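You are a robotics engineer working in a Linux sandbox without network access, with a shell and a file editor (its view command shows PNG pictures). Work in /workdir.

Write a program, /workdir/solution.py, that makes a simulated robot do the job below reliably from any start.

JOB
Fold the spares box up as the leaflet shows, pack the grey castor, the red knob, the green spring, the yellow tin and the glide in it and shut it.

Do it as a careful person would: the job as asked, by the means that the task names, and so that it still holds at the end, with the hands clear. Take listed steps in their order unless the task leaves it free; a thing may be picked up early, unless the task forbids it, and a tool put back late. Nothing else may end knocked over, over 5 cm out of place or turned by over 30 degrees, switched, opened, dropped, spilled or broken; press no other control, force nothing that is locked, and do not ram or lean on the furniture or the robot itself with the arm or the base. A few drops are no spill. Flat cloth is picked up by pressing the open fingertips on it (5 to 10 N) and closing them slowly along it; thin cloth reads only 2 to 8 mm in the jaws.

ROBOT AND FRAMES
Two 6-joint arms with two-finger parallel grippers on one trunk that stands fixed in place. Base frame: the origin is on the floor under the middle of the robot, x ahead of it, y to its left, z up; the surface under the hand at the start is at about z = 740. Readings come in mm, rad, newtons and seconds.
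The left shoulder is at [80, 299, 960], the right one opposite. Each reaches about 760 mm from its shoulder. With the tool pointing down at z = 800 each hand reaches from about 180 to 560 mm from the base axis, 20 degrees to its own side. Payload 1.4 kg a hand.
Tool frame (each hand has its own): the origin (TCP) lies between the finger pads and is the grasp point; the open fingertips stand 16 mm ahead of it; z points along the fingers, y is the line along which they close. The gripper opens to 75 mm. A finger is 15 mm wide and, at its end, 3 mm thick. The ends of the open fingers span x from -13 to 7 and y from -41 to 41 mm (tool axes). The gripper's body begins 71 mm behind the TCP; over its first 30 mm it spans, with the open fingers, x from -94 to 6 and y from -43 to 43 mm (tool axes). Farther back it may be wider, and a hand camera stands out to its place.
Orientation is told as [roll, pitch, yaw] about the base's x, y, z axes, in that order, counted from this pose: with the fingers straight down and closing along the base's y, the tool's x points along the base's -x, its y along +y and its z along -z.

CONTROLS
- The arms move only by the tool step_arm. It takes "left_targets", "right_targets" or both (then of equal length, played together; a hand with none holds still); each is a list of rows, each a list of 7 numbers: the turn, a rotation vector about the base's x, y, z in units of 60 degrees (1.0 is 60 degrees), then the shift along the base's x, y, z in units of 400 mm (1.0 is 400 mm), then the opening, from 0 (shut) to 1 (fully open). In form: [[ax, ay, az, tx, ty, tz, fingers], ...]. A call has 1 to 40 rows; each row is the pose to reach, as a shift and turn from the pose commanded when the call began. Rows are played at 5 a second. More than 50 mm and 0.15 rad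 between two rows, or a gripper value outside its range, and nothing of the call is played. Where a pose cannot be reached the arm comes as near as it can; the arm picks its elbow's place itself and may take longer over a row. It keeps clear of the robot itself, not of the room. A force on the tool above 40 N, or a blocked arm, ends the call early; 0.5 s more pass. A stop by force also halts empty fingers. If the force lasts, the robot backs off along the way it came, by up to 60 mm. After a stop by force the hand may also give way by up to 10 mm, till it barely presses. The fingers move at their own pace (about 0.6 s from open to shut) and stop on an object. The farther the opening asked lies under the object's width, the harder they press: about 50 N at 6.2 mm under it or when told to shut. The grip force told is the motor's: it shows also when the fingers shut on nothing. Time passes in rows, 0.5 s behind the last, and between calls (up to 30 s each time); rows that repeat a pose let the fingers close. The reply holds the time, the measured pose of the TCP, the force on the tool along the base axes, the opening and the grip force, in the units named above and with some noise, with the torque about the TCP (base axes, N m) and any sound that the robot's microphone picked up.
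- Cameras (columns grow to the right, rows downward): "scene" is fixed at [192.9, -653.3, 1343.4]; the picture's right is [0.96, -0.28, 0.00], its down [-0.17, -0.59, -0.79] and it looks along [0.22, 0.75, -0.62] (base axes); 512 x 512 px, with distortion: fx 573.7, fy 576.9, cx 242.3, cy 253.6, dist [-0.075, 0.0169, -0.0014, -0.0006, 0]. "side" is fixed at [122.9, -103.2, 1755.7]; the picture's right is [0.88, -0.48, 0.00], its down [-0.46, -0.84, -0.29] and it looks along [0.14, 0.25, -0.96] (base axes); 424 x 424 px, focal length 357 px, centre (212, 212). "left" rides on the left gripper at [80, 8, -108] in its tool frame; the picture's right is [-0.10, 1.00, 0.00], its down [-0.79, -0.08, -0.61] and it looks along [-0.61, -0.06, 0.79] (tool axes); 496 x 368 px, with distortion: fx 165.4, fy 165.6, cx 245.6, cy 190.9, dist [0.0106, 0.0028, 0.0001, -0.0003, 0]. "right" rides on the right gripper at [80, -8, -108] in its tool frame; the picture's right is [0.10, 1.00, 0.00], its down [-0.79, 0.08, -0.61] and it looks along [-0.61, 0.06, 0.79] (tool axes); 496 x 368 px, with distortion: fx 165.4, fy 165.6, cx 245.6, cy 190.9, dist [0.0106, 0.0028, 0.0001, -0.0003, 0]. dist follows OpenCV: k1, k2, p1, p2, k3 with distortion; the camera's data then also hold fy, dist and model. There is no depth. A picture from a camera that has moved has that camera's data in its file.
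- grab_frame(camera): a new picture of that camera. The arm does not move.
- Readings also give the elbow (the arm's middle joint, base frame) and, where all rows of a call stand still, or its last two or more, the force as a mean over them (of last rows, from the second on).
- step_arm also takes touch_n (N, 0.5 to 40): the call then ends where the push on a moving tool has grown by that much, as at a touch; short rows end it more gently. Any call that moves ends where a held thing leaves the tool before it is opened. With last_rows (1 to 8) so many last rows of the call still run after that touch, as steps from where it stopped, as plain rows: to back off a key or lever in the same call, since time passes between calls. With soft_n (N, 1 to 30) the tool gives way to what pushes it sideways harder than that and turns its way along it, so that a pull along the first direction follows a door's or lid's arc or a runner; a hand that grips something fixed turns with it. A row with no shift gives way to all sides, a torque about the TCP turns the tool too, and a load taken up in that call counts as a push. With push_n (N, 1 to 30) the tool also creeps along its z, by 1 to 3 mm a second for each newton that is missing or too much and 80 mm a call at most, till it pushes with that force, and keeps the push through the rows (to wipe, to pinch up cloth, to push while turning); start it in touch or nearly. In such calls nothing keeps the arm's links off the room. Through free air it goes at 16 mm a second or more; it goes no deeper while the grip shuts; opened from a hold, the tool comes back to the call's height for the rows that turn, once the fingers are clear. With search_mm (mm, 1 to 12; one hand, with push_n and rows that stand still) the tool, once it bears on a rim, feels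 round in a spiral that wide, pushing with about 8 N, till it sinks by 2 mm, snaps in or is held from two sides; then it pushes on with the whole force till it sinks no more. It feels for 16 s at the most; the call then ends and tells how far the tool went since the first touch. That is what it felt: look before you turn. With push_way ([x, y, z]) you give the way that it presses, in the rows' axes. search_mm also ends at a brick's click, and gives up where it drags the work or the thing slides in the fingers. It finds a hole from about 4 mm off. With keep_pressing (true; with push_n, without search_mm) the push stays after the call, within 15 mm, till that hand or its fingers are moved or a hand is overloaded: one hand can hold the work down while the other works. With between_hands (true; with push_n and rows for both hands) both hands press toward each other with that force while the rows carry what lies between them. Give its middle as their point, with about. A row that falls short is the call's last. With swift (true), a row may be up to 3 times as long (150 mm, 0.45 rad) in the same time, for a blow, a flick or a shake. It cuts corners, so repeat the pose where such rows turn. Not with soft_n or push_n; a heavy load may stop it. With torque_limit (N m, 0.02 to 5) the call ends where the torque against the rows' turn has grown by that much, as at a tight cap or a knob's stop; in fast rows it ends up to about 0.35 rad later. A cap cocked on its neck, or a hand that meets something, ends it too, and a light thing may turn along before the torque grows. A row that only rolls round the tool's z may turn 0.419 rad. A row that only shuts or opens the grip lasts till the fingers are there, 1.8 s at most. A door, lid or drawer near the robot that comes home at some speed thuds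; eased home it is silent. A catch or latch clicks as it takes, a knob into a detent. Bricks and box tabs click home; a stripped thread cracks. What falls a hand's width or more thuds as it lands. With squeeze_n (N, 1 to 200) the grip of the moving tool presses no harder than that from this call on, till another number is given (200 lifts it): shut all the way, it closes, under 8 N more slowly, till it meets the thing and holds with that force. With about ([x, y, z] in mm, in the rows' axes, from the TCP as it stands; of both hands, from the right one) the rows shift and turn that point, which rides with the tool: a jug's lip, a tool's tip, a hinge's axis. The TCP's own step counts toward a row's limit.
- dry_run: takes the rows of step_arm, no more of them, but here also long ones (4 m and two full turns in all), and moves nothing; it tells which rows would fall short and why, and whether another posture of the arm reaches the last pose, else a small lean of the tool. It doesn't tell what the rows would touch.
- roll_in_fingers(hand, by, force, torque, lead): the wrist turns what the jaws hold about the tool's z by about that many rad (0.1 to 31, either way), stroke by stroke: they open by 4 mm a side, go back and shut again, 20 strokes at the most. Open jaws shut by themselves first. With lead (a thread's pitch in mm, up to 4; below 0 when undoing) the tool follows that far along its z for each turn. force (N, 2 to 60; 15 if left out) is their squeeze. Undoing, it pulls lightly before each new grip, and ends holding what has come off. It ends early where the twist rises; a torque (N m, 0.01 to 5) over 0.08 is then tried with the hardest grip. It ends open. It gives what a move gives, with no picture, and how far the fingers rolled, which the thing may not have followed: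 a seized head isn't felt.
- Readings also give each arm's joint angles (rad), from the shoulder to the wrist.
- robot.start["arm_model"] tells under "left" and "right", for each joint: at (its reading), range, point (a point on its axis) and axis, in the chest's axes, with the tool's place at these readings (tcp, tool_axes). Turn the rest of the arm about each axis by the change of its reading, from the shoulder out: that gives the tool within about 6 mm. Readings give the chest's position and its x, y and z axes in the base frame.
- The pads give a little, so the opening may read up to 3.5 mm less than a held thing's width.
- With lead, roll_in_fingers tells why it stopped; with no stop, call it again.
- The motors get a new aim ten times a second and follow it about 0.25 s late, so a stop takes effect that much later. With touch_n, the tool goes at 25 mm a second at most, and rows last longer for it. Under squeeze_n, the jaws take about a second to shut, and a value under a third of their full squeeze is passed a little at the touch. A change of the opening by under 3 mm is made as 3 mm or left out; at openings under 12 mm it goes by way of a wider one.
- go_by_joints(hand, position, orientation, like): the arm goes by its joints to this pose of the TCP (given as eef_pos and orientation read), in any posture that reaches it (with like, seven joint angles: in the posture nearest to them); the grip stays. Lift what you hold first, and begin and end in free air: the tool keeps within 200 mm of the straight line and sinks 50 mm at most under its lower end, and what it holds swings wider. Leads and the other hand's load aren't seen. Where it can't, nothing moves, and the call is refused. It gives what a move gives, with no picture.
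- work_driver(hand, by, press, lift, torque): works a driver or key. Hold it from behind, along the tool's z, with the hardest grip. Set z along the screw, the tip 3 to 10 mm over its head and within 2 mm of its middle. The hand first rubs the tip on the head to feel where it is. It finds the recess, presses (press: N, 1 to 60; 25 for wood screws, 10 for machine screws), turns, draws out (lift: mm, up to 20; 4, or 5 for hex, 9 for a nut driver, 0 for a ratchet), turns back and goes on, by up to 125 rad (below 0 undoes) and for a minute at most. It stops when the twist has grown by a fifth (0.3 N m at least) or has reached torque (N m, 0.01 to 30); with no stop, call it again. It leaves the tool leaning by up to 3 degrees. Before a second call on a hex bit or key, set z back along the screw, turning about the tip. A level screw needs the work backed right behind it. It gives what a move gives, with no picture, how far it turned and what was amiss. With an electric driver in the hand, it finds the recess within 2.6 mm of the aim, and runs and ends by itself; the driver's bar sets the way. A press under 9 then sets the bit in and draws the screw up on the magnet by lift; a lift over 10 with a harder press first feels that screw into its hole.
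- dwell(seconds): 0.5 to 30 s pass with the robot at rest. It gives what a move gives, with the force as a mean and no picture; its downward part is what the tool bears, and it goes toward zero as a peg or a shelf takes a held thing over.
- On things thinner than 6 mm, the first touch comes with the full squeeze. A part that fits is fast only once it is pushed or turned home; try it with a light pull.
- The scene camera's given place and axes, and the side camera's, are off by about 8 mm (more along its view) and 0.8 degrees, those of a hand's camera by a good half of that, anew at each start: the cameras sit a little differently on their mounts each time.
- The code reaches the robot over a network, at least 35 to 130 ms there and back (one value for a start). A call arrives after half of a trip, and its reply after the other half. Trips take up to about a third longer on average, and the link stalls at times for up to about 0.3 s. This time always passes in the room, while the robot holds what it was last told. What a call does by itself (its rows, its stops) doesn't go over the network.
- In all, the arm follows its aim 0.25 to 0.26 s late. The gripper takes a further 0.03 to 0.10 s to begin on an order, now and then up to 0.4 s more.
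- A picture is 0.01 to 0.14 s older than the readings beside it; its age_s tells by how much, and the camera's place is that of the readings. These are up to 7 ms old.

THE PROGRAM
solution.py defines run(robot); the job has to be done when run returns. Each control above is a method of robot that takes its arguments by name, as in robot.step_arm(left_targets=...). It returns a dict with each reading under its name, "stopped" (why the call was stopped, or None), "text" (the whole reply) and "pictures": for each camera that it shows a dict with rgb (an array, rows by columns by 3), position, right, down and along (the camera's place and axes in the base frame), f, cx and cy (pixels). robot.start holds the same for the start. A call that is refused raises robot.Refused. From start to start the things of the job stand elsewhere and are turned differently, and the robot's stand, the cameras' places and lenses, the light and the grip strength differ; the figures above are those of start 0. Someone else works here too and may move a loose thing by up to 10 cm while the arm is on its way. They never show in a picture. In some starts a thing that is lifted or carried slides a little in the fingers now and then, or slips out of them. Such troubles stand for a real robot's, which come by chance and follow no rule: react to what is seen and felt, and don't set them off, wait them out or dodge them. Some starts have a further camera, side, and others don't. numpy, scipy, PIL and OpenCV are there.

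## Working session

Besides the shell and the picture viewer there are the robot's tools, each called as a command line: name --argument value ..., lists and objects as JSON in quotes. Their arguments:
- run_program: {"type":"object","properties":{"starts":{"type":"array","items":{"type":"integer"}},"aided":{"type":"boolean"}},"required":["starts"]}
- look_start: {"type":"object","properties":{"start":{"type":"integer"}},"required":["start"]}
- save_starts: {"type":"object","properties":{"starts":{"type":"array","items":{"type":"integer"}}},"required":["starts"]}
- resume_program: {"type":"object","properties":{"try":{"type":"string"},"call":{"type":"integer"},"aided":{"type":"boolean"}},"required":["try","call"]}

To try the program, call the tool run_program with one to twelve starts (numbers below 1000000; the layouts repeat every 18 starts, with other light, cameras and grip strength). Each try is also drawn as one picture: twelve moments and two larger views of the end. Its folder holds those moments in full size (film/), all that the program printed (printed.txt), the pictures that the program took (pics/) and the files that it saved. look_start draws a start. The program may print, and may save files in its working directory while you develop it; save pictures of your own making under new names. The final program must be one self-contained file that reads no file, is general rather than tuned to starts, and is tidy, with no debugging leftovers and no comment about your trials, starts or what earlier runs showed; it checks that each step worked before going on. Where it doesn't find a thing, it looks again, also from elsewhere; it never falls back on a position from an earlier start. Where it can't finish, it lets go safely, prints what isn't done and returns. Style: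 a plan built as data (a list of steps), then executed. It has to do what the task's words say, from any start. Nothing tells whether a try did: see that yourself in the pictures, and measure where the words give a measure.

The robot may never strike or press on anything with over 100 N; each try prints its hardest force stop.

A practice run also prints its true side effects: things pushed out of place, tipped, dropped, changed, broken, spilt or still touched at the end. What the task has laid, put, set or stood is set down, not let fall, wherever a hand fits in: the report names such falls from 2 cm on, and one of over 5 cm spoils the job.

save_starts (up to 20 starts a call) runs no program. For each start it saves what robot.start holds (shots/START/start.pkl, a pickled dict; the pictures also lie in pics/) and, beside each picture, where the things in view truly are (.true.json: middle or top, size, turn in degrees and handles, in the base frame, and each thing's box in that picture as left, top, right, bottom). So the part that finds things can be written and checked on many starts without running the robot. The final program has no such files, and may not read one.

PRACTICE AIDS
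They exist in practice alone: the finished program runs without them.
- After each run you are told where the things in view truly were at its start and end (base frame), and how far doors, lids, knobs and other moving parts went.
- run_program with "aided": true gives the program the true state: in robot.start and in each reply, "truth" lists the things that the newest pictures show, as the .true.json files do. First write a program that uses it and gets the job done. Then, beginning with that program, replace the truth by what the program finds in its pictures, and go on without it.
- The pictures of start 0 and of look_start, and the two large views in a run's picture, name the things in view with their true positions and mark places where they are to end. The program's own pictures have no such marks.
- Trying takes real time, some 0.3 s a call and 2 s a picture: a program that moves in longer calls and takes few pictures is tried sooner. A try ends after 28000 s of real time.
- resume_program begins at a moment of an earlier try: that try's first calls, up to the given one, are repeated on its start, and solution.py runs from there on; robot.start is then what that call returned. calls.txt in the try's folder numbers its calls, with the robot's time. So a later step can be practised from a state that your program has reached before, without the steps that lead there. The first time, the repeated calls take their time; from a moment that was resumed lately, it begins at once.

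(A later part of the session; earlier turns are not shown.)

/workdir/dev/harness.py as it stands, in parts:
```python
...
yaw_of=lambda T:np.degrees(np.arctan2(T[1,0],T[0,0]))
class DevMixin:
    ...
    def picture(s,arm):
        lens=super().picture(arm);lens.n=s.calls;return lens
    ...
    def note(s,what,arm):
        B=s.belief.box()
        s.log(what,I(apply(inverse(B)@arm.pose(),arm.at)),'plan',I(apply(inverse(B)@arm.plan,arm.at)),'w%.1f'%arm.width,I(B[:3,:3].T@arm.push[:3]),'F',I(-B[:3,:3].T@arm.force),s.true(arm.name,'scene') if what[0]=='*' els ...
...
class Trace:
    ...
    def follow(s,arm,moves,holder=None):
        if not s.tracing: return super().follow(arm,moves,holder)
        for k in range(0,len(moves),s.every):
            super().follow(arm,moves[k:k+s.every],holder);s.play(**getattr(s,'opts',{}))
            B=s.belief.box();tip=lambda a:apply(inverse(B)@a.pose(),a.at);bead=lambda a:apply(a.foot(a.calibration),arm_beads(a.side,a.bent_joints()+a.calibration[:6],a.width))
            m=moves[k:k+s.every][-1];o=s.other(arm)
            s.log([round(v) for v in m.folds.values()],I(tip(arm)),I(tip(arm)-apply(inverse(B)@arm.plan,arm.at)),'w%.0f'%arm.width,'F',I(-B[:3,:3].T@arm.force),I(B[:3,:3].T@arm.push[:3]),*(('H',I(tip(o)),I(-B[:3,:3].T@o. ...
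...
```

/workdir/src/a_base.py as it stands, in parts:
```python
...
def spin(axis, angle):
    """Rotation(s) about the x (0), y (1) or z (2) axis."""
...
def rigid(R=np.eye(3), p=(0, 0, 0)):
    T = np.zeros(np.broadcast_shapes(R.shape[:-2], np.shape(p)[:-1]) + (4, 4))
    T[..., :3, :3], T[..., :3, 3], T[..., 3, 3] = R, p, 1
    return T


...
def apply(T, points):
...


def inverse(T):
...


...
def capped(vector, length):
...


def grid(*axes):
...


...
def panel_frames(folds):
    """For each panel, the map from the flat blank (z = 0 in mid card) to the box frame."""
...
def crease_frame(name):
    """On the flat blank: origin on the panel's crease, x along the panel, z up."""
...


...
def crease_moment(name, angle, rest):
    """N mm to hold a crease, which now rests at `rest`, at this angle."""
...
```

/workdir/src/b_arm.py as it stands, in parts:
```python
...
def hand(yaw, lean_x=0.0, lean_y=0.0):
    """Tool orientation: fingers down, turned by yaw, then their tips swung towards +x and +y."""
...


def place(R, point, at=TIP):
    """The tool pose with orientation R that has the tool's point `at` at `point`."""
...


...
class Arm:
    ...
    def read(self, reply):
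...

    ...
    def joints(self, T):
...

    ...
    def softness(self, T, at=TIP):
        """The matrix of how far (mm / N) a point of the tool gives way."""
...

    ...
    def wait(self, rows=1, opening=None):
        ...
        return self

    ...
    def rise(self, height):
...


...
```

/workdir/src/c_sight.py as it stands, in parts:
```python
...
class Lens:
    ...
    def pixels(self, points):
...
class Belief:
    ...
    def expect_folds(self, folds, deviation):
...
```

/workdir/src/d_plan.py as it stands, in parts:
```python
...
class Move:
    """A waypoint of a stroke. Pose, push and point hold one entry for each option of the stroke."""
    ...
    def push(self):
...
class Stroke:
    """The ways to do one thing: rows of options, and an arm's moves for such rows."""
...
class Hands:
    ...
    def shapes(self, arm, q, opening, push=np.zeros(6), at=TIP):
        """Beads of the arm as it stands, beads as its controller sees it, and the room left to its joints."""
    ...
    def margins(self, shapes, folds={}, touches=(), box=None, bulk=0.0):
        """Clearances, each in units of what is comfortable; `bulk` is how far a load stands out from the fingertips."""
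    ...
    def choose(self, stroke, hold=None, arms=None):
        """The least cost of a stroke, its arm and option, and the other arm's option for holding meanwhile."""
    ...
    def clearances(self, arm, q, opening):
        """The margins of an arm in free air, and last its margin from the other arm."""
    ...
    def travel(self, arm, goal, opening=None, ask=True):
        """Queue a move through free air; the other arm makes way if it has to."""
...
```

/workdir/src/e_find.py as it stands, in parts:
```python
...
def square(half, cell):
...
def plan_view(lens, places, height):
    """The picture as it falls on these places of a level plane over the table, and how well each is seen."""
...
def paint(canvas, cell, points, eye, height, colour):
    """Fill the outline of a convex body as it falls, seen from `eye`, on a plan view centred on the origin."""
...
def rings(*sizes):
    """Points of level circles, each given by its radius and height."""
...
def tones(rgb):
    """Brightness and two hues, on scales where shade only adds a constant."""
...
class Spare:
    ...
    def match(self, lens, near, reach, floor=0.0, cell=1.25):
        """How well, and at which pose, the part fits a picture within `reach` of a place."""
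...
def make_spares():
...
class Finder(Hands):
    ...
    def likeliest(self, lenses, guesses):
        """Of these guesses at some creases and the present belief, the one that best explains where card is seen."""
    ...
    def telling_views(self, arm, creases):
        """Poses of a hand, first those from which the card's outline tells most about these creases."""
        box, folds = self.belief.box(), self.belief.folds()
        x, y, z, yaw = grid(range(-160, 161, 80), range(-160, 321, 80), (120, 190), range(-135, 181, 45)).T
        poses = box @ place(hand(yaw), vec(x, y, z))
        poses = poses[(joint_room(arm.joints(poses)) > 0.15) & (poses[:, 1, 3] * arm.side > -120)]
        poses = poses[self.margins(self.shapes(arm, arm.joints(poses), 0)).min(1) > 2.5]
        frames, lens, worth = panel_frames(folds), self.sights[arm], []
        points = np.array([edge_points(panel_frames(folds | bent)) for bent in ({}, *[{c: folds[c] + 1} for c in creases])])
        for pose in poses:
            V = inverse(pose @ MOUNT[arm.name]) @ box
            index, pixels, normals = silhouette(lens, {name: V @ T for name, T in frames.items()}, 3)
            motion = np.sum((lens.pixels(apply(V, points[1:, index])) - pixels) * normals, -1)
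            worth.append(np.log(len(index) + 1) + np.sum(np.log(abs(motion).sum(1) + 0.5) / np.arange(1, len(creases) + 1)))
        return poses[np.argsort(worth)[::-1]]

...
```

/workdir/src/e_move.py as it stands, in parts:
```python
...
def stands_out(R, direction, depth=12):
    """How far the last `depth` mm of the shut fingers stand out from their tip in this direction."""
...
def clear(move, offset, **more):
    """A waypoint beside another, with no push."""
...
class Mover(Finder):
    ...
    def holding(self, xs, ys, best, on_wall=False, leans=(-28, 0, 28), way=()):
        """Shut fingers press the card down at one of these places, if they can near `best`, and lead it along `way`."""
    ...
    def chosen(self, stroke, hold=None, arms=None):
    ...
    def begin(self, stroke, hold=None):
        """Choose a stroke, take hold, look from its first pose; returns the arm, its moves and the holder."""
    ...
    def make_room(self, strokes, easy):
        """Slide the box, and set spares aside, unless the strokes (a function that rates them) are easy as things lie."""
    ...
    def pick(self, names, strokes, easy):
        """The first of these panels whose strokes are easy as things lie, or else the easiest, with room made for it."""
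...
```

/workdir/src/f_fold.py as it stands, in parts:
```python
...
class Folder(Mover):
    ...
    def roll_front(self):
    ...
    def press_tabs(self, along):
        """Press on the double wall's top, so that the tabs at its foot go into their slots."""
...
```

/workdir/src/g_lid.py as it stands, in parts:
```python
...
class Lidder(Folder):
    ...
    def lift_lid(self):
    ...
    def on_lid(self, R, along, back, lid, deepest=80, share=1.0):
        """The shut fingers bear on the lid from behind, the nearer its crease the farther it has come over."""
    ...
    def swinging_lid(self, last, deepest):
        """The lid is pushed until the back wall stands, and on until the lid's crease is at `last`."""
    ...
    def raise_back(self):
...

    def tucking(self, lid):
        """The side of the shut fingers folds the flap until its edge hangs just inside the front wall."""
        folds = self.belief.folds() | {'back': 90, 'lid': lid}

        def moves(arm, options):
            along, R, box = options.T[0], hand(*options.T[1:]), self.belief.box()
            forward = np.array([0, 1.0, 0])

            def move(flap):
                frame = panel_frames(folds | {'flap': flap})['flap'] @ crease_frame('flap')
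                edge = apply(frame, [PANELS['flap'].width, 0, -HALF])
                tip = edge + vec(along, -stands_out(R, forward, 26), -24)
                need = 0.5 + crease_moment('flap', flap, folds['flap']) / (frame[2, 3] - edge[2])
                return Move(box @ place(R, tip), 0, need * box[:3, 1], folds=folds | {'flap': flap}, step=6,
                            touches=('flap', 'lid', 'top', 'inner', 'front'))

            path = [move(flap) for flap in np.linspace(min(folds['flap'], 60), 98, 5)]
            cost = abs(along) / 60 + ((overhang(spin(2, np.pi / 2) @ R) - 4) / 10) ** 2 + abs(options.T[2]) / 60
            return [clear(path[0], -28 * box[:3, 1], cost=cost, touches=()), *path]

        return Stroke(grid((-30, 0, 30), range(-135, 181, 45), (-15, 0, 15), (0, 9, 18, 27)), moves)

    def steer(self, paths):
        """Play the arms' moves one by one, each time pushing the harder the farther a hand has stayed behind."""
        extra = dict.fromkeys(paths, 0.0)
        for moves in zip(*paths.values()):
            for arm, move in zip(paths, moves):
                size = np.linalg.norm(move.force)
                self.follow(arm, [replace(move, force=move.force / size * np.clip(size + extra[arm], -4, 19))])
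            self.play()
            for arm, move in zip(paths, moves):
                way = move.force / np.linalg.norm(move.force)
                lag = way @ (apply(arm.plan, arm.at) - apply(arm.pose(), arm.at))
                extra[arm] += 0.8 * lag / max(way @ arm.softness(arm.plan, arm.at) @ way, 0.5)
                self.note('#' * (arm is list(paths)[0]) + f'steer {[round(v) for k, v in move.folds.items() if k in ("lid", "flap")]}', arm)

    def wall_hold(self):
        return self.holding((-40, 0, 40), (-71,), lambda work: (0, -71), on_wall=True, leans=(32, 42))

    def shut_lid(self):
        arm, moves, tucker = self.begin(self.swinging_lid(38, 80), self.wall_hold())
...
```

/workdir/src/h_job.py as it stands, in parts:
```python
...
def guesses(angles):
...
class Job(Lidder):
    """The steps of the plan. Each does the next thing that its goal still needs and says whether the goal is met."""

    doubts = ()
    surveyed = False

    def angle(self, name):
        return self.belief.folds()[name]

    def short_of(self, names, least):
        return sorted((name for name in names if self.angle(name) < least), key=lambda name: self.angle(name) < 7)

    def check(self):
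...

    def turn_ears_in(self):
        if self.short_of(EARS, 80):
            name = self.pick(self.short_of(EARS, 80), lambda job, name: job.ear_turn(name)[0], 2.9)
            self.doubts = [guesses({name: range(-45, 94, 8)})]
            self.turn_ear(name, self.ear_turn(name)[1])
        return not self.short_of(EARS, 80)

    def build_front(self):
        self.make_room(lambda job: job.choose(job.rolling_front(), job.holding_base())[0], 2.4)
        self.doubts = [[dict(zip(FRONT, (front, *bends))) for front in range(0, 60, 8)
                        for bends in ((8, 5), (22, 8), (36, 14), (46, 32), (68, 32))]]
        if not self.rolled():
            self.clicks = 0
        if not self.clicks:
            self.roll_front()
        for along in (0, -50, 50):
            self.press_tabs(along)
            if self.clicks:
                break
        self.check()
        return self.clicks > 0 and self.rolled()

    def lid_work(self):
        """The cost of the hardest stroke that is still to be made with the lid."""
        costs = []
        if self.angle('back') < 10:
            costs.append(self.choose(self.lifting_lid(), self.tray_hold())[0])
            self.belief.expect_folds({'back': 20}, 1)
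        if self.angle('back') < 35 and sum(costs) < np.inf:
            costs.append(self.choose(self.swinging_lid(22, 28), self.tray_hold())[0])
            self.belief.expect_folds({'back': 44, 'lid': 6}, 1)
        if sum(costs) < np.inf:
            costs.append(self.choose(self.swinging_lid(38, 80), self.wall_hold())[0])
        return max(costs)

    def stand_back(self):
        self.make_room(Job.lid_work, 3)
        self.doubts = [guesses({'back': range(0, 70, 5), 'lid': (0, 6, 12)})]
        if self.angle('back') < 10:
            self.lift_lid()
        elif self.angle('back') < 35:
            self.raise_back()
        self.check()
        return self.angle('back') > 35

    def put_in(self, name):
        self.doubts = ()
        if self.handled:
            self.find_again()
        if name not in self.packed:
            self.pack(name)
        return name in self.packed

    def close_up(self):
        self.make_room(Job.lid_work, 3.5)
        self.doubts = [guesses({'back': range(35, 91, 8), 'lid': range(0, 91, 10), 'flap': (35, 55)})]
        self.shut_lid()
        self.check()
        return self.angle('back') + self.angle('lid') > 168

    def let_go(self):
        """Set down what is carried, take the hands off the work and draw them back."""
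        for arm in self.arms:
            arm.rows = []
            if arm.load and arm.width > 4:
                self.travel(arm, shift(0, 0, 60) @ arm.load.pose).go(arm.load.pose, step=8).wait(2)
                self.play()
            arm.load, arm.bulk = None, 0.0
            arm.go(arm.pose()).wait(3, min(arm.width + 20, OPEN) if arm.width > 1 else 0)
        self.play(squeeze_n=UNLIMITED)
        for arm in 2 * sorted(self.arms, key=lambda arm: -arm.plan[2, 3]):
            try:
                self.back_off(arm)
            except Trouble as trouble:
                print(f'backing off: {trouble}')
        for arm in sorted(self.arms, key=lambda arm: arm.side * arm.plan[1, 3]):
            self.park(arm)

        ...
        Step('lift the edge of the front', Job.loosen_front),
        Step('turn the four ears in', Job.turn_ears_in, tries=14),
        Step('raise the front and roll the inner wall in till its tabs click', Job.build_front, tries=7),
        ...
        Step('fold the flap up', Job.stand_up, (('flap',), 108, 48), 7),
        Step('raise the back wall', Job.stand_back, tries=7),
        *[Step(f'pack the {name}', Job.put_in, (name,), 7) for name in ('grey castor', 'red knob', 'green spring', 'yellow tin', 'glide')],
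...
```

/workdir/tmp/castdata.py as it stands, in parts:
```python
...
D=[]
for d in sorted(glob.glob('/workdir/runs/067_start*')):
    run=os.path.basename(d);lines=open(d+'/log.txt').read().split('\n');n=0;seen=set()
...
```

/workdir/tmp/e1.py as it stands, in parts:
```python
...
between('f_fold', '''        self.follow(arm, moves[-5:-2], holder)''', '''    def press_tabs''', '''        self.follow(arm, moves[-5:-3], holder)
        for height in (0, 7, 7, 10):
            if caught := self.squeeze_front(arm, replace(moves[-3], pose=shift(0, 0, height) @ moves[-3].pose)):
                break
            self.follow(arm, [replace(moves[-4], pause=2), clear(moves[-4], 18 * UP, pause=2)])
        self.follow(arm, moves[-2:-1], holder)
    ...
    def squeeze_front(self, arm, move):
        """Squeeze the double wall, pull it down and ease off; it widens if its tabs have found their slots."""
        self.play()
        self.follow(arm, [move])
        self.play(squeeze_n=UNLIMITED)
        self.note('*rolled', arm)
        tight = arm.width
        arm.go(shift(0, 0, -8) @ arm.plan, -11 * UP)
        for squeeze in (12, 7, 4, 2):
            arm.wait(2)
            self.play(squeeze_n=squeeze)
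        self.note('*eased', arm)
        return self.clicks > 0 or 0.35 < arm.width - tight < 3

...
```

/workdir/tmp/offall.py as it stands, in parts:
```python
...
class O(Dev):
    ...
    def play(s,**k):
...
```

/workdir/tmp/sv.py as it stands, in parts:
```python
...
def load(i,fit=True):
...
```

```bash
cd /workdir/tmp; cat > ed.py <<'EOF'
def path(p):
    p=p if p.endswith('.py') else p+'.py'
    return '/workdir/src/'+p if '/' not in p else '/workdir/'+p
def sub(p,*pairs):
    p=path(p);s=open(p).read()
    for a,b in zip(pairs[::2],pairs[1::2]):
        assert a in s,(p,a)
        s=s.replace(a,b)
    open(p,'w').write(s)
def between(p,a,b,new):
    p=path(p);s=open(p).read();i=s.index(a);j=s.index(b,i) if b else len(s)
    open(p,'w').write(s[:i]+new+s[j:])
EOF
python3 - <<'EOF'
s=open('e1.py').read()
s=s.replace("(0, 7, 7, 10)","(0, 3, 3, 7)").replace("18 * UP, pause=2","14 * UP, pause=2").replace('''slots."""
        self.play()
''','''slots."""
''')
open('e1.py','w').write(s)
EOF
python3 e1.py; cat > e2.py <<'EOF'
from ed import *
between('g_lid', '    def tucking(self, lid):', '', '''    def tucking(self, lid):
        """The fingertips fold the flap under the lid, which stands at this angle, and lead it down into the box."""
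        rest, reach = self.belief.folds()['flap'], 28

        def moves(arm, options):
            along, R, box = options.T[0], hand(*options.T[1:]), self.belief.box()

            def move(lid, flap, more=(0, 0, 0)):
                folds = {'back': 90, 'lid': lid, 'flap': flap}
                frames = panel_frames(self.belief.folds() | folds)
                F, hinge = (frames[name] @ crease_frame(name) for name in ('flap', 'lid'))
                point, inward = apply(F, [reach, 0, -HALF]), F[:3, 2]
                tip = point + vec(along, 0, 0) - stands_out(R, inward)[..., None] * inward
                way = hinge[:3, 3] - point  # a push straight at the lid's crease leaves the lid where it is
                force = way * (0.3 + 0.4 * crease_moment('flap', flap, rest) / reach) / (way @ inward) + more
                return Move(box @ place(R, tip), 0, box[:3, :3] @ force, folds=folds, touches=('flap', 'lid'), step=7)

            first, last = move(lid, min(rest, 60)), move(78, 114, (0, 1, -2))
            cost = abs(along) / 60 + abs(options.T[2]) / 60
            return [clear(first, box[:3, :3] @ [0, -34, 28], cost=cost, step=20), clear(first, box[:3, :3] @ [0, -10, 20]), first,
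                    *[move(lid, flap) for flap in (80, 100, 114, 114, 114)], move((lid + 78) / 2, 114, (0, 1, -2)), last,
                    clear(last, box[:3, :3] @ [0, -26, 16]), clear(last, box[:3, :3] @ [0, -45, 50], step=20)]

        return Stroke(grid((-30, 0, 30), range(-135, 181, 45), (-15, 0, 15), (32, 42)), moves)

    def steer(self, paths, extra):
        """Play the arms' moves one by one; a hand that has stayed behind adds to its `extra` push."""
        for moves in zip(*paths.values()):
            ways = [move.force / np.linalg.norm(move.force) for move in moves]
            for arm, move, way in zip(paths, moves, ways):
                self.follow(arm, [replace(move, force=capped(move.force + extra[arm] * way, 19))])
            self.play()
            for arm, move, way in zip(paths, moves, ways):
                extra[arm] += 0.7 * max(way @ arm.lag() - 1.5, 0) / max(way @ arm.softness(arm.plan, arm.at) @ way, 0.8)
                self.note('#' * (arm is list(paths)[0]) + f'steer {[round(v) for k, v in move.folds.items() if k in ("lid", "flap")]}', arm)

    def lid_under(self, arm, move):
        """The angle of the lid, told by how far the fingers on it are from where this move has them."""
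        hinge = self.belief.box() @ panel_frames(move.folds)['lid'] @ crease_frame('lid')
        here, there = (apply(inverse(hinge) @ pose, TIP) for pose in (arm.pose(), move.pose))
        return move.folds['lid'] + np.degrees((here[2] - there[2]) / there[0])

    def flap_is_out(self, arm, lid):
        """Look whether the flap sticks out over the front wall from under the lid."""
        self.belief.expect_folds({'back': 90, 'lid': lid, 'flap': 50}, 4)
        for pose in self.telling_views(arm, ['flap'])[:1]:
            self.travel(arm, pose, 0).wait(2)
            self.play()
        seen = self.likeliest([self.picture(arm)], [{'flap': 180 - lid}])
        self.belief.expect_folds({'lid': 58, 'flap': 58}, 4)
        return seen['flap'] < 60

    def wall_hold(self):
        return self.holding((-40, 0, 40), (-71,), lambda work: (0, -71), on_wall=True, leans=(32, 42))

    def shut_lid(self):
        """One hand brings the lid down while the other tucks its flap in behind the front wall."""
        arm, moves, tucker = self.begin(self.swinging_lid(38, 80), self.wall_hold())
        local, rest = inverse(self.hinge('back')) @ moves[0].pose, self.belief.folds()['lid']

        def at(lid, share):
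            self.belief.expect_folds({'lid': rest}, 4)
            return self.on_lid(local[:3, :3], apply(local, TIP)[1], 90, lid, share=share)

        self.follow(arm, moves[1:], tucker)
        self.play()
        option = self.chosen(self.tucking(60), arms=[tucker])[1]
        tucker.go(tucker.plan).go(rigid(p=self.belief.box()[:3, :3] @ [0, -40, 25]) @ tucker.plan)
        for attempt in range(3):
            ready, extra = self.tucking(60).moves(tucker, option)[0], {arm: 0.0, tucker: 0.0}
            tucker.go(ready.pose)
            self.play()
            self.steer({arm: [at(50, 0.5), at(58, 0.5), at(58, 0.5)]}, extra)
            lid = self.lid_under(arm, at(58, 0.5)) + 2
            _, above, *tuck, half, down, off, away = self.tucking(lid).moves(tucker, option)
            self.follow(tucker, [above])
            self.steer({arm: [at(58, 0.5)] * len(tuck) + [at((lid + 78) / 2, 1.2), at(78, 1.2)], tucker: [*tuck, half, down]}, extra)
            self.follow(tucker, [off, away])
            self.steer({arm: [at(82, 1.2)] * 2}, extra)
            lid = self.lid_under(arm, at(82, 1.2))
            if lid > 76 and not self.flap_is_out(tucker, lid):
                break
        self.steer({arm: [at(90, 1.4), at(92, 1.6), at(92, 1.6)]}, extra)
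        arm.rise(70)
        self.play()
        self.end(None)
        self.belief.expect_folds({'back': 88, 'lid': 93, 'flap': 85}, 3)
''')
EOF
```

```text
(no output)
```

```bash
cd /workdir/tmp; cat > e2.py <<'EOF'
from ed import *
between('g_lid', '    def tucking(self, lid):', '', '''    def tucking(self, lid):
        """The fingertips fold the flap under the lid, which stands at this angle, and lead it down into the box."""
        rest, reach = min(self.belief.folds()['flap'], 60), 28

        def moves(arm, options):
            along, R, box = options.T[0], hand(*options.T[1:]), self.belief.box()

            def move(lid, flap, more=(0, 0, 0)):
                folds = {'back': 90, 'lid': lid, 'flap': flap}
                F, hinge = (panel_frames(folds)[name] @ crease_frame(name) for name in ('flap', 'lid'))
                point, inward = apply(F, [reach, 0, -HALF]), F[:3, 2]
                tip = point + vec(along, 0, 0) - stands_out(R, inward)[..., None] * inward
                way = hinge[:3, 3] - point  # a push straight at the lid's crease leaves the lid where it is
                force = way * (0.3 + 0.35 * crease_moment('flap', flap, rest) / reach) / (way @ inward) + more
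                return Move(box @ place(R, tip), 0, box[:3, :3] @ force, folds=folds, touches=('flap', 'lid'), step=7)

            def beside(move, y, z, **more):
                return clear(move, box[:3, :3] @ [0, y, z], step=16, **more)

            first, last = move(lid, rest), move(76, 114, (0, 1, -2))
            return [beside(first, -34, 28, cost=abs(along) / 60 + abs(options.T[2]) / 60), beside(first, -10, 20), first,
                    *[move(lid, flap) for flap in (80, 100, 114, 114, 114)], move(69, 114, (0, 1, -2)), last,
                    beside(last, -26, 14), beside(last, -45, 50)]

        return Stroke(grid((-30, 0, 30), range(-135, 181, 45), (-15, 0, 15), (32, 42)), moves)

    def steer(self, paths, extra):
        """Play the arms' moves one by one; a hand that has stayed behind adds to its `extra` push."""
        for moves in zip(*paths.values()):
            ways = [move.force / np.linalg.norm(move.force) for move in moves]
            for arm, move, way in zip(paths, moves, ways):
                self.follow(arm, [replace(move, force=capped(move.force + extra[arm] * way, 19))])
            self.play()
            for arm, move, way in zip(paths, moves, ways):
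                extra[arm] += 0.7 * max(way @ arm.lag() - 1.5, 0) / max(way @ arm.softness(arm.plan, arm.at) @ way, 0.8)
                self.note('#' * (arm is list(paths)[0]) + f'steer {[round(v) for k, v in move.folds.items() if k in ("lid", "flap")]}', arm)

    def lid_under(self, arm, move):
        """The angle of the lid, told by how far the fingers on it are from where this move has them."""
        hinge = self.belief.box() @ panel_frames(move.folds)['lid'] @ crease_frame('lid')
        here, there = (apply(inverse(hinge) @ pose, TIP) for pose in (arm.pose(), move.pose))
        return move.folds['lid'] + np.degrees((here[2] - there[2]) / there[0])

    def flap_is_in(self, arm, lid):
        """Look whether the flap of the nearly shut lid is behind the front wall, or sticks out over it."""
        self.belief.expect_folds({'lid': lid, 'flap': 58}, 4)
        for pose in self.telling_views(arm, ['flap'])[:1]:
            self.travel(arm, pose, 0).wait(2)
            self.play()
        return self.likeliest([self.picture(arm)], [{'flap': 180 - lid}])['flap'] > 60

    def wall_hold(self):
        return self.holding((-40, 0, 40), (-71,), lambda work: (0, -71), on_wall=True, leans=(32, 42))

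    def lid_swing(self):
        """The swing that begins the shutting; a lid that is bent already is pushed near its crease, or its wings catch."""
        rest = self.belief.folds()['lid']
        return self.swinging_lid(max(38, rest + 8), 80 if rest < 25 else 120)

    def shut_lid(self):
        """One hand brings the lid down while the other tucks its flap in behind the front wall."""
        arm, moves, tucker = self.begin(self.lid_swing(), self.wall_hold())
        local = inverse(self.hinge('back')) @ moves[0].pose
        near, hold, half, down, low, shut = (
            self.on_lid(local[:3, :3], apply(local, TIP)[1], 90, lid, share=share)
            for lid, share in ((50, 0.5), (58, 0.5), (69, 1.2), (76, 1.2), (82, 1.2), (92, 1.6)))
        self.follow(arm, moves[1:], tucker)
        self.play()
        self.end(tucker, 0)
        self.belief.expect_folds(moves[-1].folds, 4)
        option = self.chosen(self.tucking(60), arms=[tucker])[1]
        for _ in range(3):
            extra = {arm: 0.0, tucker: 0.0}
            self.travel(tucker, self.tucking(60).moves(tucker, option)[0].pose)
            self.play()
            self.steer({arm: [near, hold, hold]}, extra)
            _, above, *tuck, off, away = self.tucking(self.lid_under(arm, hold) + 2).moves(tucker, option)
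            self.follow(tucker, [above])
            self.steer({arm: [hold] * (len(tuck) - 2) + [half, down], tucker: tuck}, extra)
            self.follow(tucker, [off, away])
            self.steer({arm: [low, low]}, extra)
            lid = self.lid_under(arm, low)
            if self.flap_is_in(tucker, lid) and lid > 76:
                break
        self.steer({arm: [shut] * 3}, extra)
        arm.rise(70)
        self.play()
        self.end(None)
        self.belief.expect_folds({'back': 88, 'lid': 92, 'flap': 85}, 3)
''')
sub('e_find','''        poses = poses[self.margins(self.shapes(arm, arm.joints(poses), 0)).min(1) > 2.5]''',
'''        poses = poses[self.clearances(arm, arm.joints(poses), 0).min(1) > 2.5]''')
sub('h_job','''    def turn_ears_in(self):
        if self.short_of(EARS, 80):
            name = self.pick(self.short_of(EARS, 80),''','''    def turn_ears_in(self, names):
        if self.short_of(names, 80):
            name = self.pick(self.short_of(names, 80),''',
'''        return not self.short_of(EARS, 80)''','''        return not self.short_of(names, 80)''',
'''Job.turn_ears_in, tries=14)''','''Job.turn_ears_in, (EARS,), 14)''',
'''(46, 32), (68, 32))]]''','''(46, 32), (68, 32), (55, 64))]]''',
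'''        if not self.clicks:
            self.roll_front()
        for along in (0, -50, 50):
            self.press_tabs(along)
            if self.clicks:
                break
''','''        if self.clicks or self.roll_front():
            for along in (0, -50, 50):
                self.press_top(along, -71)
                if self.clicks:
                    break
''',
'''        if self.angle('back') < 10:
            costs.append''','''        if self.angle('back') + self.angle('lid') < 14:
            costs.append''',
'''self.choose(self.swinging_lid(38, 80), self.wall_hold())[0])''','''self.choose(self.lid_swing(), self.wall_hold())[0])''',
'''Job.stand_back, tries=7)''','''Job.stand_back, tries=10)''')
between('h_job','    def stand_back(self):','    def put_in','''    def stand_back(self):
        if not self.turn_ears_in(self.in_the_way):
            return False
        self.make_room(Job.lid_work, 3)
        before, self.doubts = self.angle('back'), [guesses({'back': range(0, 70, 5), 'lid': range(0, 43, 7)})]
        if before + self.angle('lid') < 14:
            self.lift_lid()
        elif before < 35:
            self.raise_back()
        self.check()
        if self.angle('back') < min(before + 8, 35):  # an ear that has swung out blocks the wall
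            self.in_the_way = BACK_EARS
            self.belief.expect_folds(dict.fromkeys(BACK_EARS, 78), 1)
        return self.angle('back') > 35

''')
between('h_job','    def close_up(self):','    def let_go','''    def close_up(self):
        self.doubts = [guesses({'back': range(0, 91, 10), 'lid': range(0, 61, 10), 'flap': (25, 55)})]
        if self.angle('back') + self.angle('lid') < 160:
            self.make_room(Job.lid_work, 3.5)
            self.shut_lid()
            self.check()
        if self.angle('back') + self.angle('lid') > 160:
            self.press_top(0, -45)
            self.check()
        return self.angle('back') + self.angle('lid') > 174

''')
sub('h_job','''    doubts = ()
''','''    doubts = in_the_way = ()
''')
EOF
python3 e2.py; cat offpack.py | head -40; cat castdata.py | head -40
```

```text
import sys; sys.path.insert(0,'/workdir/tmp')
from offall import *
FINAL={**dict.fromkeys(SIDES+EARS+FRONT,90),**dict.fromkeys(WINGS,96),'flap':50,'back':44,'lid':6}
def ready(i,box):
    J=O(Fake());J.world=W[i];J.quiet=True;J.survey();J.belief.expect_folds(FINAL,1);J.belief.x[:3]=[box[0],box[1],rad(box[2])];J.first_edge=200
    for n in J.near_card([J.belief.x[:3]]*2): J.spares[n].pose=shift(0,np.sign(J.spares[n].pose[1,3]-box[1])*90,0)@J.spares[n].pose
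    J.quiet=False;return J
if __name__=='__main__':
  for i,box in ((0,(405,-15,7)),(2,(405,-55,0)),(3,(405,-15,14)),(5,(425,-15,-7))):
    J=ready(i,box)
    for st in PLAN[8:13]:
        n=st.arguments[0];t=time.time();print(n,I(J.spares[n].pose[:2,3]))
        try: J.put_in(*st.arguments)
        except Trouble as e: print('X',e)
        T=inverse(J.belief.box())@J.spares[n].pose;print('   ->',I(T[:2,3]),round(yaw_of(T)),'%.1fs'%(time.time()-t))
from pic import *
import re
D=[]
for d in sorted(glob.glob('/workdir/runs/067_start*')):
    run=os.path.basename(d);lines=open(d+'/log.txt').read().split('\n');n=0;seen=set()
    for l in lines:
        m=re.match(r'(\d+)\s+sight grey castor ([\d.]+) \[\s*(-?\d+)\s+(-?\d+)\]/(-?\d+) true.*/(-?\d+) tilt (\d+)',l)
        if not m: continue
        key=(m[2],m[3],m[4],m[5])
        if key in seen: continue
        seen.add(key);n+=1
        if n>9: break
        call=int(m[1]);J=state(run,call)
        try: lens=lens_of(J,run,call)
        except Exception as e: print(run,call,e);continue
        lens.arm=None;D.append((run[-2:],call,lens,np.array([float(m[3]),float(m[4])]),float(m[6]),float(m[5])))
pickle.dump(D,open('cast.pkl','wb'));print(len(D))
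ims=[]
for run,call,lens,near,yaw,got in D:
    places=near+square(60,.8)@spin(2,rad(yaw))[:2,:2].T
    rgb,seen=plan_view(lens,places,20);im=np.ascontiguousarray(np.clip(rgb[...,::-1],0,255).astype('u1'))
    cv2.putText(im,f'{run} {(got-yaw+180)%360-180:.0f}',(3,12),0,.4,(0,0,255),1);ims.append(im)
while len(ims)%9: ims.append(0*ims[0])
cv2.imwrite('m.jpg',np.vstack([np.hstack(ims[i:i+9]) for i in range(0,len(ims),9)]))
```

```bash
cd /workdir/tmp; python3 - <<'EOF'
from ed import *
sub('h_job',"""'flap': (25, 55)})]
""","""'flap': (25, 55)})
                       + guesses({'back': [90], 'lid': (72, 79, 86), 'flap': [95]})]
""")
EOF
cat > cast2.py <<'EOF'
from pic import *
D=pickle.load(open('cast.pkl','rb'))
ims=[]
sp=make_spares()['grey castor']
sel=sorted(D,key=lambda d:np.linalg.norm(d[2].pose[:3,3]-[*d[3],760]))[:36:3]
for run,call,lens,near,yaw,got in sel:
    c=lens.pixels(apply(inverse(lens.pose),np.array([*near,760.])))
    im=cv2.getRectSubPix(np.clip(lens.image[...,::-1]*1.3,0,255).astype('u1'),(100,100),tuple(map(float,c)))
    im=cv2.resize(im,None,fx=3.2,fy=3.2,interpolation=cv2.INTER_CUBIC)
    cv2.putText(im,f'{run} {(got-yaw+180)%360-180:.0f}',(3,14),0,.5,(0,0,255),1);ims.append(im)
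cv2.imwrite('m.jpg',np.vstack([np.hstack(ims[i:i+4]) for i in range(0,12,4)]))
EOF
python3 cast2.py
```

```text
(no output)
```

View /workdir/tmp/m.jpg

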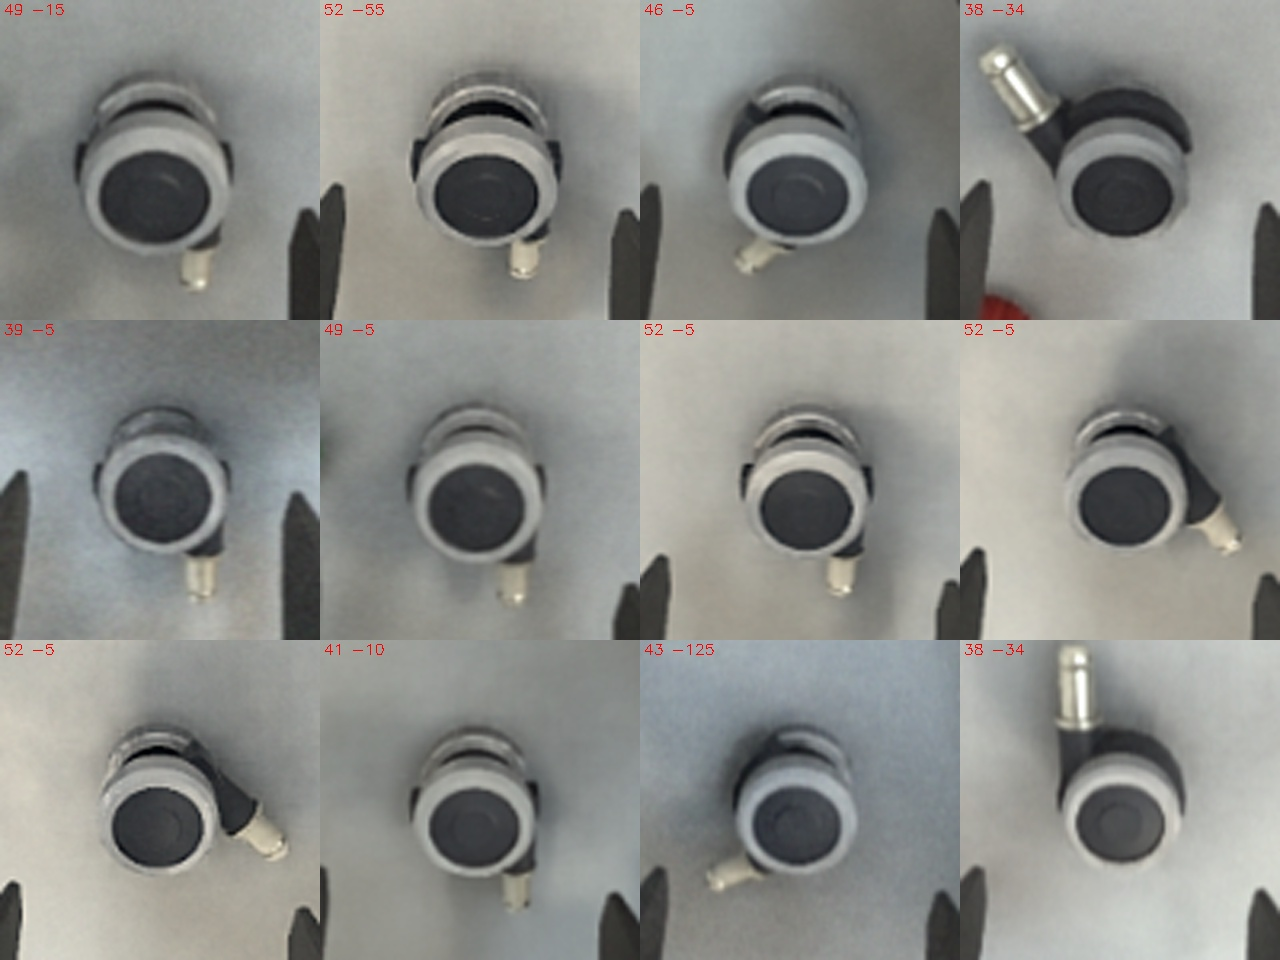

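```bash
cd /workdir/tmp; export OMP_NUM_THREADS=1 OPENBLAS_NUM_THREADS=1; cat > cast3.py <<'EOF'
from pic import *
import time
D=pickle.load(open('cast.pkl','rb'))
def build(p):
    g=lambda v:(v,v,v*1.04)
    hood=rings((p['hr'],p['h0']),(p['hr'],p['h1']));hood=hood[hood[:,0]>p['hx']]
    return [(rings((20.5,0),(20.5,p['w'])),g(p['low'])),(rings((p['gr'],p['w']),(p['gr'],40-p['w'])),g(p['gap'])),(hood,g(p['dark'])),
      (rod(p['nr'],0,p['nx'],p['y'],20),g(p['dark'])),(rod(p['sr'],p['nx'],p['sx'],p['y'],20),(p['m']*1.05,p['m'],p['m']*p['mb'])),
      (rings((20,40-p['w2']),(20,40)),g(p['top'])),(rings((p['cr'],40)),g(p['cap']))]
P=dict(hr=22.5,h0=8,h1=30,hx=-3,w=12,low=.75,gr=17,gap=.3,dark=.36,nr=6.5,nx=29,y=15.5,sr=5,sx=48,m=1.15,mb=.85,w2=10,top=1.0,cr=14,cap=.4)
def ev(pieces):
    sp=make_spares()['grey castor'];sp.pieces=pieces
    R=[]
    for run,call,lens,near,yaw,got in D:
        s,T=sp.match(lens,near,20);R.append((s,(yaw_of(T)-yaw+180)%360-180))
    return np.array(R)
def quick(pieces,cell=1.25):
    # score at true yaw (-5) and best wrong yaw
    out=[]
    for (run,call,lens,near,yaw,got),view in list(zip(D,V))[::2]:
        eye=lens.pose[:3,3]-[*near,TABLE];sc=[]
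        for d in (-3,):
            canvas=np.zeros((89,89,3),np.float32)
            for points,colour in pieces: paint(canvas,cell,points@spin(2,rad(yaw+d)).T,eye,20,colour)
            body=canvas[...,0]>0;canvas[~body]=TABLE_GREY
            mask=cv2.dilate(np.uint8(body),cv2.getStructuringElement(cv2.MORPH_ELLIPSE,(13,13)))
            s=cv2.matchTemplate(view,cv2.blur(tones(canvas),(3,3)),cv2.TM_CCOEFF_NORMED,mask=mask);sc.append(np.nanmax(s))
        out.append(sc[0])
    return np.mean(out)
V=[]
for run,call,lens,near,yaw,got in D:
    rgb,seen=plan_view(lens,near+square(62,1.25),20);ground=np.median(rgb[seen>0],0);V.append(tones(np.where(seen[...,None]>0,rgb,ground)/ground[1]))
def show(R): print('score',R[:,0].mean().round(3),R[:,0].min().round(3),'err',np.sort(np.round(R[:,1]).astype(int)))
show(ev(make_spares()['grey castor'].pieces));show(ev(build(P)))
step=dict(hr=1,h0=3,h1=3,hx=7,w=2,low=.1,gr=1.5,gap=.07,dark=.05,nr=1,nx=1.5,y=1,sr=.7,sx=2,m=.1,mb=.07,w2=2,top=.08,cr=.7,cap=.05)
best=quick(build(P));t=time.time()
for it in range(4):
    for k in step:
        for sgn in (1,-1):
            Q=dict(P);Q[k]+=sgn*step[k]*(1 if it<3 else .5);s=quick(build(Q))
            if s>best: best,P=s,Q;break
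    print(it,best,time.time()-t)
print({k:round(v,2) for k,v in P.items()});show(ev(build(P)))
EOF
python3 cast3.py
```

```text
score 0.82 0.727 err [-125 -125 -125  -55  -55  -45  -44  -44  -44  -44  -34  -34  -34  -34  -34  -34  -34  -28  -10  -10  -10   -8   -8   -5   -5   -5   -5   -5   -5   -5   -5
   -5   -5   -5   -5   -5   -5   -5   -5   -5   -5   -5   -5   -5   -5   -4   -4   -4   -4   -4    5]
score 0.862 0.802 err [-34 -34 -34 -34 -24 -10  -8  -5  -5  -5  -5  -5  -5  -5  -5  -5  -5  -5  -5  -5  -5  -5  -5  -5  -5  -5  -5  -5  -5  -5  -5  -5  -5  -5  -4  -4  -4  -4  -4
  -4  -4  -4  -4   0   0   2   2   5   5   6   6]
0 0.87621474 8.739276885986328
1 0.8787755 17.40145969390869
2 0.87924355 25.91777205467224
3 0.8811 33.630484104156494
{'hr': 22.5, 'h0': 8, 'h1': 25.5, 'hx': -3, 'w': 16, 'low': 0.8, 'gr': 17, 'gap': 0.19, 'dark': 0.28, 'nr': 6.5, 'nx': 32.0, 'y': 15.5, 'sr': 5.35, 'sx': 48, 'm': 1.2, 'mb': 0.92, 'w2': 10, 'top': 1.12, 'cr': 14.35, 'cap': 0.38}
score 0.879 0.814 err [-34 -34 -34 -34  -5  -5  -5  -5  -5  -5  -5  -5  -5  -5  -5  -5  -5  -5  -5  -5  -5  -5  -5  -5  -5  -5  -5  -5  -5  -5  -4  -4  -4  -4  -4  -4  -4  -4  -4
   0   0   0   2   2   2   5   5   5   6  16  96]
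```

```bash
cd /workdir/tmp; export OMP_NUM_THREADS=1 OPENBLAS_NUM_THREADS=1; cat > cast4.py <<'EOF'
exec(open('cast3.py').read().split('def show')[0])
P={'hr': 22.5, 'h0': 8, 'h1': 25.5, 'hx': -3, 'w': 16, 'low': 0.8, 'gr': 17, 'gap': 0.19, 'dark': 0.28, 'nr': 6.5, 'nx': 32.0, 'y': 15.5, 'sr': 5.35, 'sx': 48, 'm': 1.2, 'mb': 0.92, 'w2': 10, 'top': 1.12, 'cr': 14.35, 'cap': 0.38}
R=ev(build(P));rows=[]
for i in np.flatnonzero(abs(R[:,1])>12):
    run,call,lens,near,yaw,got=D[i];print(run,call,yaw,R[i],I(lens.pose[:3,3]-[*near,740]))
    rgb,seen=plan_view(lens,near+square(60,.6),20);ims=[np.clip(rgb[...,::-1],0,255)]
    for y in (yaw,yaw+R[i,1]):
        canvas=np.ones(rgb.shape,np.float32)
        for points,colour in build(P): paint(canvas,.6,points@spin(2,rad(y)).T,lens.pose[:3,3]-[*near,TABLE],20,colour)
        ims.append(canvas[...,::-1]*150)
    rows.append(np.vstack(ims))
cv2.imwrite('m.jpg',np.hstack(rows))
EOF
python3 cast4.py
```

```text
37 583 94.0 [  0.9 -34. ] [ -8  95 200]
37 587 94.0 [  0.9 -34. ] [ -9  91 202]
37 593 94.0 [  0.9 -34. ] [ -9  95 200]
37 611 94.0 [  0.9 -34. ] [ -9  92 201]
38 584 -86.0 [ 0.9 96. ] [-46 -79 167]
50 544 -86.0 [ 0.9 16. ] [  3 -87 186][ WARN:0@22.428] global loadsave.cpp:1063 imwrite_ Unsupported depth image for selected encoder is fallbacked to CV_8U.
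```

View /workdir/tmp/m.jpg

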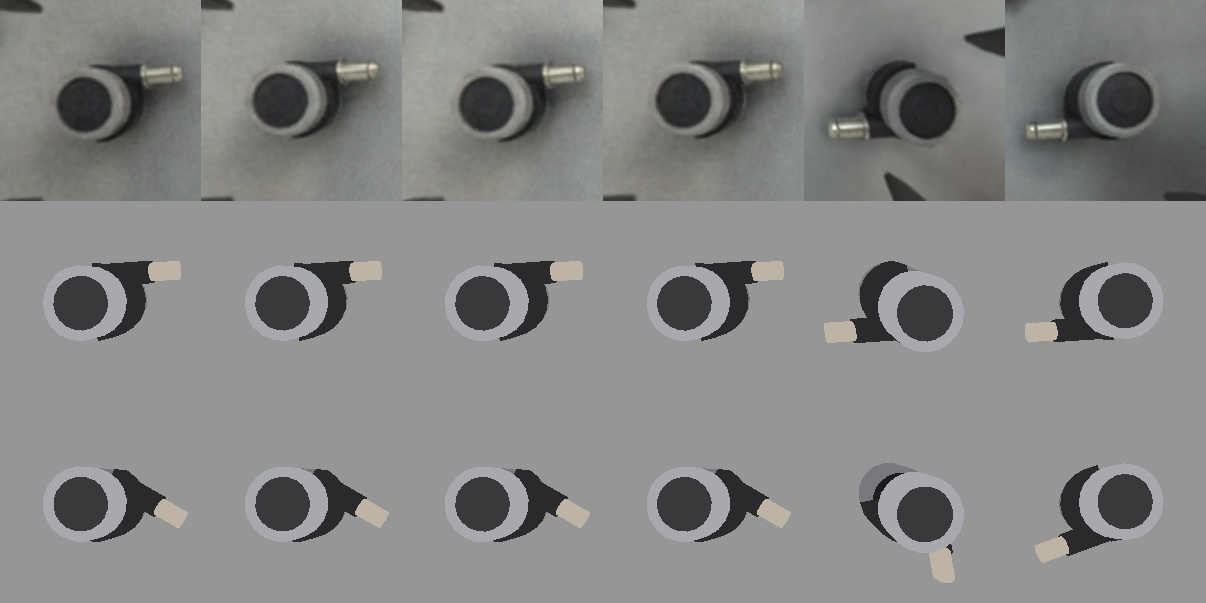

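```bash
cd /workdir/tmp; export OMP_NUM_THREADS=1 OPENBLAS_NUM_THREADS=1; cat > cast5.py <<'EOF'
exec(open('cast3.py').read().split('def show')[0])
P={'hr': 22.5, 'h0': 8, 'h1': 26, 'hx': -3, 'w': 15, 'low': 0.8, 'gr': 17, 'gap': 0.2, 'dark': 0.3, 'nr': 6.5, 'nx': 30.0, 'y': 15.5, 'sr': 5, 'sx': 49, 'm': 1.25, 'mb': 0.85, 'w2': 10, 'top': 1.1, 'cr': 14.3, 'cap': 0.38}
def run(pieces,cell=1.25):
    out=[]
    for (run,call,lens,near,yaw,got),view in zip(D,V):
        eye=lens.pose[:3,3]-[*near,TABLE];sc=[]
        for a in range(0,360,10):
            canvas=np.zeros((89,89,3),np.float32)
            for points,colour in pieces: paint(canvas,cell,points@spin(2,rad(a)).T,eye,20,colour)
            body=canvas[...,0]>0;canvas[~body]=TABLE_GREY
            mask=cv2.dilate(np.uint8(body),cv2.getStructuringElement(cv2.MORPH_ELLIPSE,(13,13)))
            T=cv2.blur(tones(canvas),(3,3));s=cv2.matchTemplate(view,T,cv2.TM_CCOEFF_NORMED,mask=mask)
            i,j=np.unravel_index(np.nanargmax(s),s.shape);p=view[i:i+89,j:j+89]
            m=mask>0;e=np.linalg.norm(p[m]-p[m].mean(0))
            f=cv2.matchTemplate(p,T,cv2.TM_CCOEFF_NORMED)[0,0]
            hp=lambda a:a-cv2.blur(a,(13,13))
            g=cv2.matchTemplate(hp(p),hp(T),cv2.TM_CCOEFF_NORMED)[0,0]
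            w=np.float32([1,3,3]);h=cv2.matchTemplate(hp(p)*w,hp(T)*w,cv2.TM_CCOEFF_NORMED)[0,0]
            sc.append((s[i,j],s[i,j]*e,f,g,h,g+s[i,j]))
        sc=np.array(sc);err=(np.arange(0,360,10)-yaw+180)%360-180
        out.append([err[sc.argmax(0)],sc[abs(err)<12].max(0)/sc[abs(err)>22].max(0)])
    out=np.array(out)
    for k in range(out.shape[2]): print(k,np.sort(I(out[:,0,k]))[[0,1,2,3,4,25,-4,-3,-2,-1]],np.round(np.sort(out[:,1,k])[[0,1,2,5,25]]*100))
run(build(P))
EOF
python3 cast5.py
```

```text
0 [-34 -34 -34 -34  -5  -5   2   5   6   6] [ 95.  96.  97. 101. 106.]
1 [-44 -34 -34 -34  -5  -5   5   5   6   6] [ 98.  99.  99. 102. 106.]
2 [-34 -34 -34 -34  -5  -5   5   5   6   6] [ 97.  98.  98. 101. 105.]
3 [-24 -24 -24  -8  -8  -5   5   6   6   6] [ 97.  98. 100. 101. 108.]
4 [-24  -8  -8  -5  -5  -5   5   6   6   6] [ 99. 101. 101. 103. 110.]
5 [-34 -34 -34 -34  -8  -5   5   5   6   6] [ 96.  97.  99. 101. 107.]
```

```bash
cd /workdir/tmp; export OMP_NUM_THREADS=1 OPENBLAS_NUM_THREADS=1; cat > cast6.py <<'EOF'
exec(open('cast5.py').read().split('run(build(P))')[0])
def build(p):
    g=lambda v:(v,v,v*1.04)
    hood=rings((p['hr'],p['h0']),(p['hr'],p['h1']));hood=hood[hood[:,0]>p['hx']]
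    return [(rings((20.5,0),(20.5,p['w'])),g(p['low'])),(rings((p['gr'],p['w']),(p['gr'],40-p['w'])),g(p['gap'])),(hood,g(p['dark'])),
      (rod(p['nr'],0,p['nx'],p['y'],p['z']),g(p['dark'])),(rod(p['sr'],p['s0'],p['sx'],p['y'],p['z']),(p['m']*1.05,p['m'],p['m']*p['mb'])),
      (rings((p['tr'],p['H']-p['w2']),(p['tr'],p['H'])),g(p['top'])),(rings((p['cr'],p['H'])),g(p['cap']))]
P.update(z=20,s0=29,H=40,tr=20)
hp=lambda a:(a-cv2.blur(a,(13,13)))*np.float32([1,3,3])
HV=[hp(v) for v in V]
def quick(pieces,cell=1.25):
    out=[]
    for (run,call,lens,near,yaw,got),view in list(zip(D,HV)):
        eye=lens.pose[:3,3]-[*near,TABLE]
        canvas=np.ones((89,89,3),np.float32)
        for points,colour in pieces: paint(canvas,cell,points@spin(2,rad(yaw+p_off[0])).T,eye,20,colour)
        out.append(cv2.matchTemplate(view,hp(cv2.blur(tones(canvas),(3,3))),cv2.TM_CCOEFF_NORMED).max())
    return np.mean(out)
p_off=[0]
step=dict(hr=1,h0=3,h1=3,hx=7,w=2,low=.1,gr=1.5,gap=.07,dark=.05,nr=1,nx=2,y=1,sr=.7,sx=2,m=.12,mb=.07,w2=2,top=.08,cr=.7,cap=.05,z=2,s0=2,H=2,tr=.7)
best=quick(build(P));t=time.time();print(best)
for it in range(6):
    for k in step:
        for sgn in (1,-1):
            Q=dict(P);Q[k]+=sgn*step[k]*(1 if it<4 else .5);s=quick(build(Q))
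            if s>best: best,P=s,Q;break
    print(it,best,time.time()-t)
print({k:round(v,2) for k,v in P.items()});run(build(P))
EOF
python3 cast6.py
```

```text
0.6923166
0 0.7407301 4.885057687759399
1 0.7518487 10.290980577468872
2 0.75508326 15.610841274261475
3 0.7555466 21.19042444229126
4 0.7594056 26.438392877578735
5 0.7617712 31.115395545959473
{'hr': 22.5, 'h0': 8, 'h1': 24.5, 'hx': -3, 'w': 15.0, 'low': 0.85, 'gr': 17, 'gap': 0.13, 'dark': 0.27, 'nr': 6.5, 'nx': 24.0, 'y': 14.0, 'sr': 3.95, 'sx': 46.0, 'm': 1.55, 'mb': 0.92, 'w2': 11.0, 'top': 1.26, 'cr': 14.65, 'cap': 0.26, 'z': 23.0, 's0': 33.0, 'H': 38, 'tr': 19.65}
0 [-34 -34 -34  -5  -5  -4   6   6   6   6] [100. 100. 100. 101. 105.]
1 [-75 -65  -5  -5  -5  -4   6   6   6   6] [ 99. 100. 101. 102. 105.]
2 [-75 -65  -5  -5  -5  -4   6   6   6   6] [100. 100. 101. 101. 104.]
3 [-5 -5 -5 -5 -5 -4  6  6  6  6] [101. 103. 103. 104. 112.]
4 [-5 -5 -5 -5 -5 -4  6  6  6  6] [102. 103. 103. 104. 113.]
5 [-5 -5 -5 -5 -5 -4  6  6  6  6] [101. 102. 102. 103. 109.]
```

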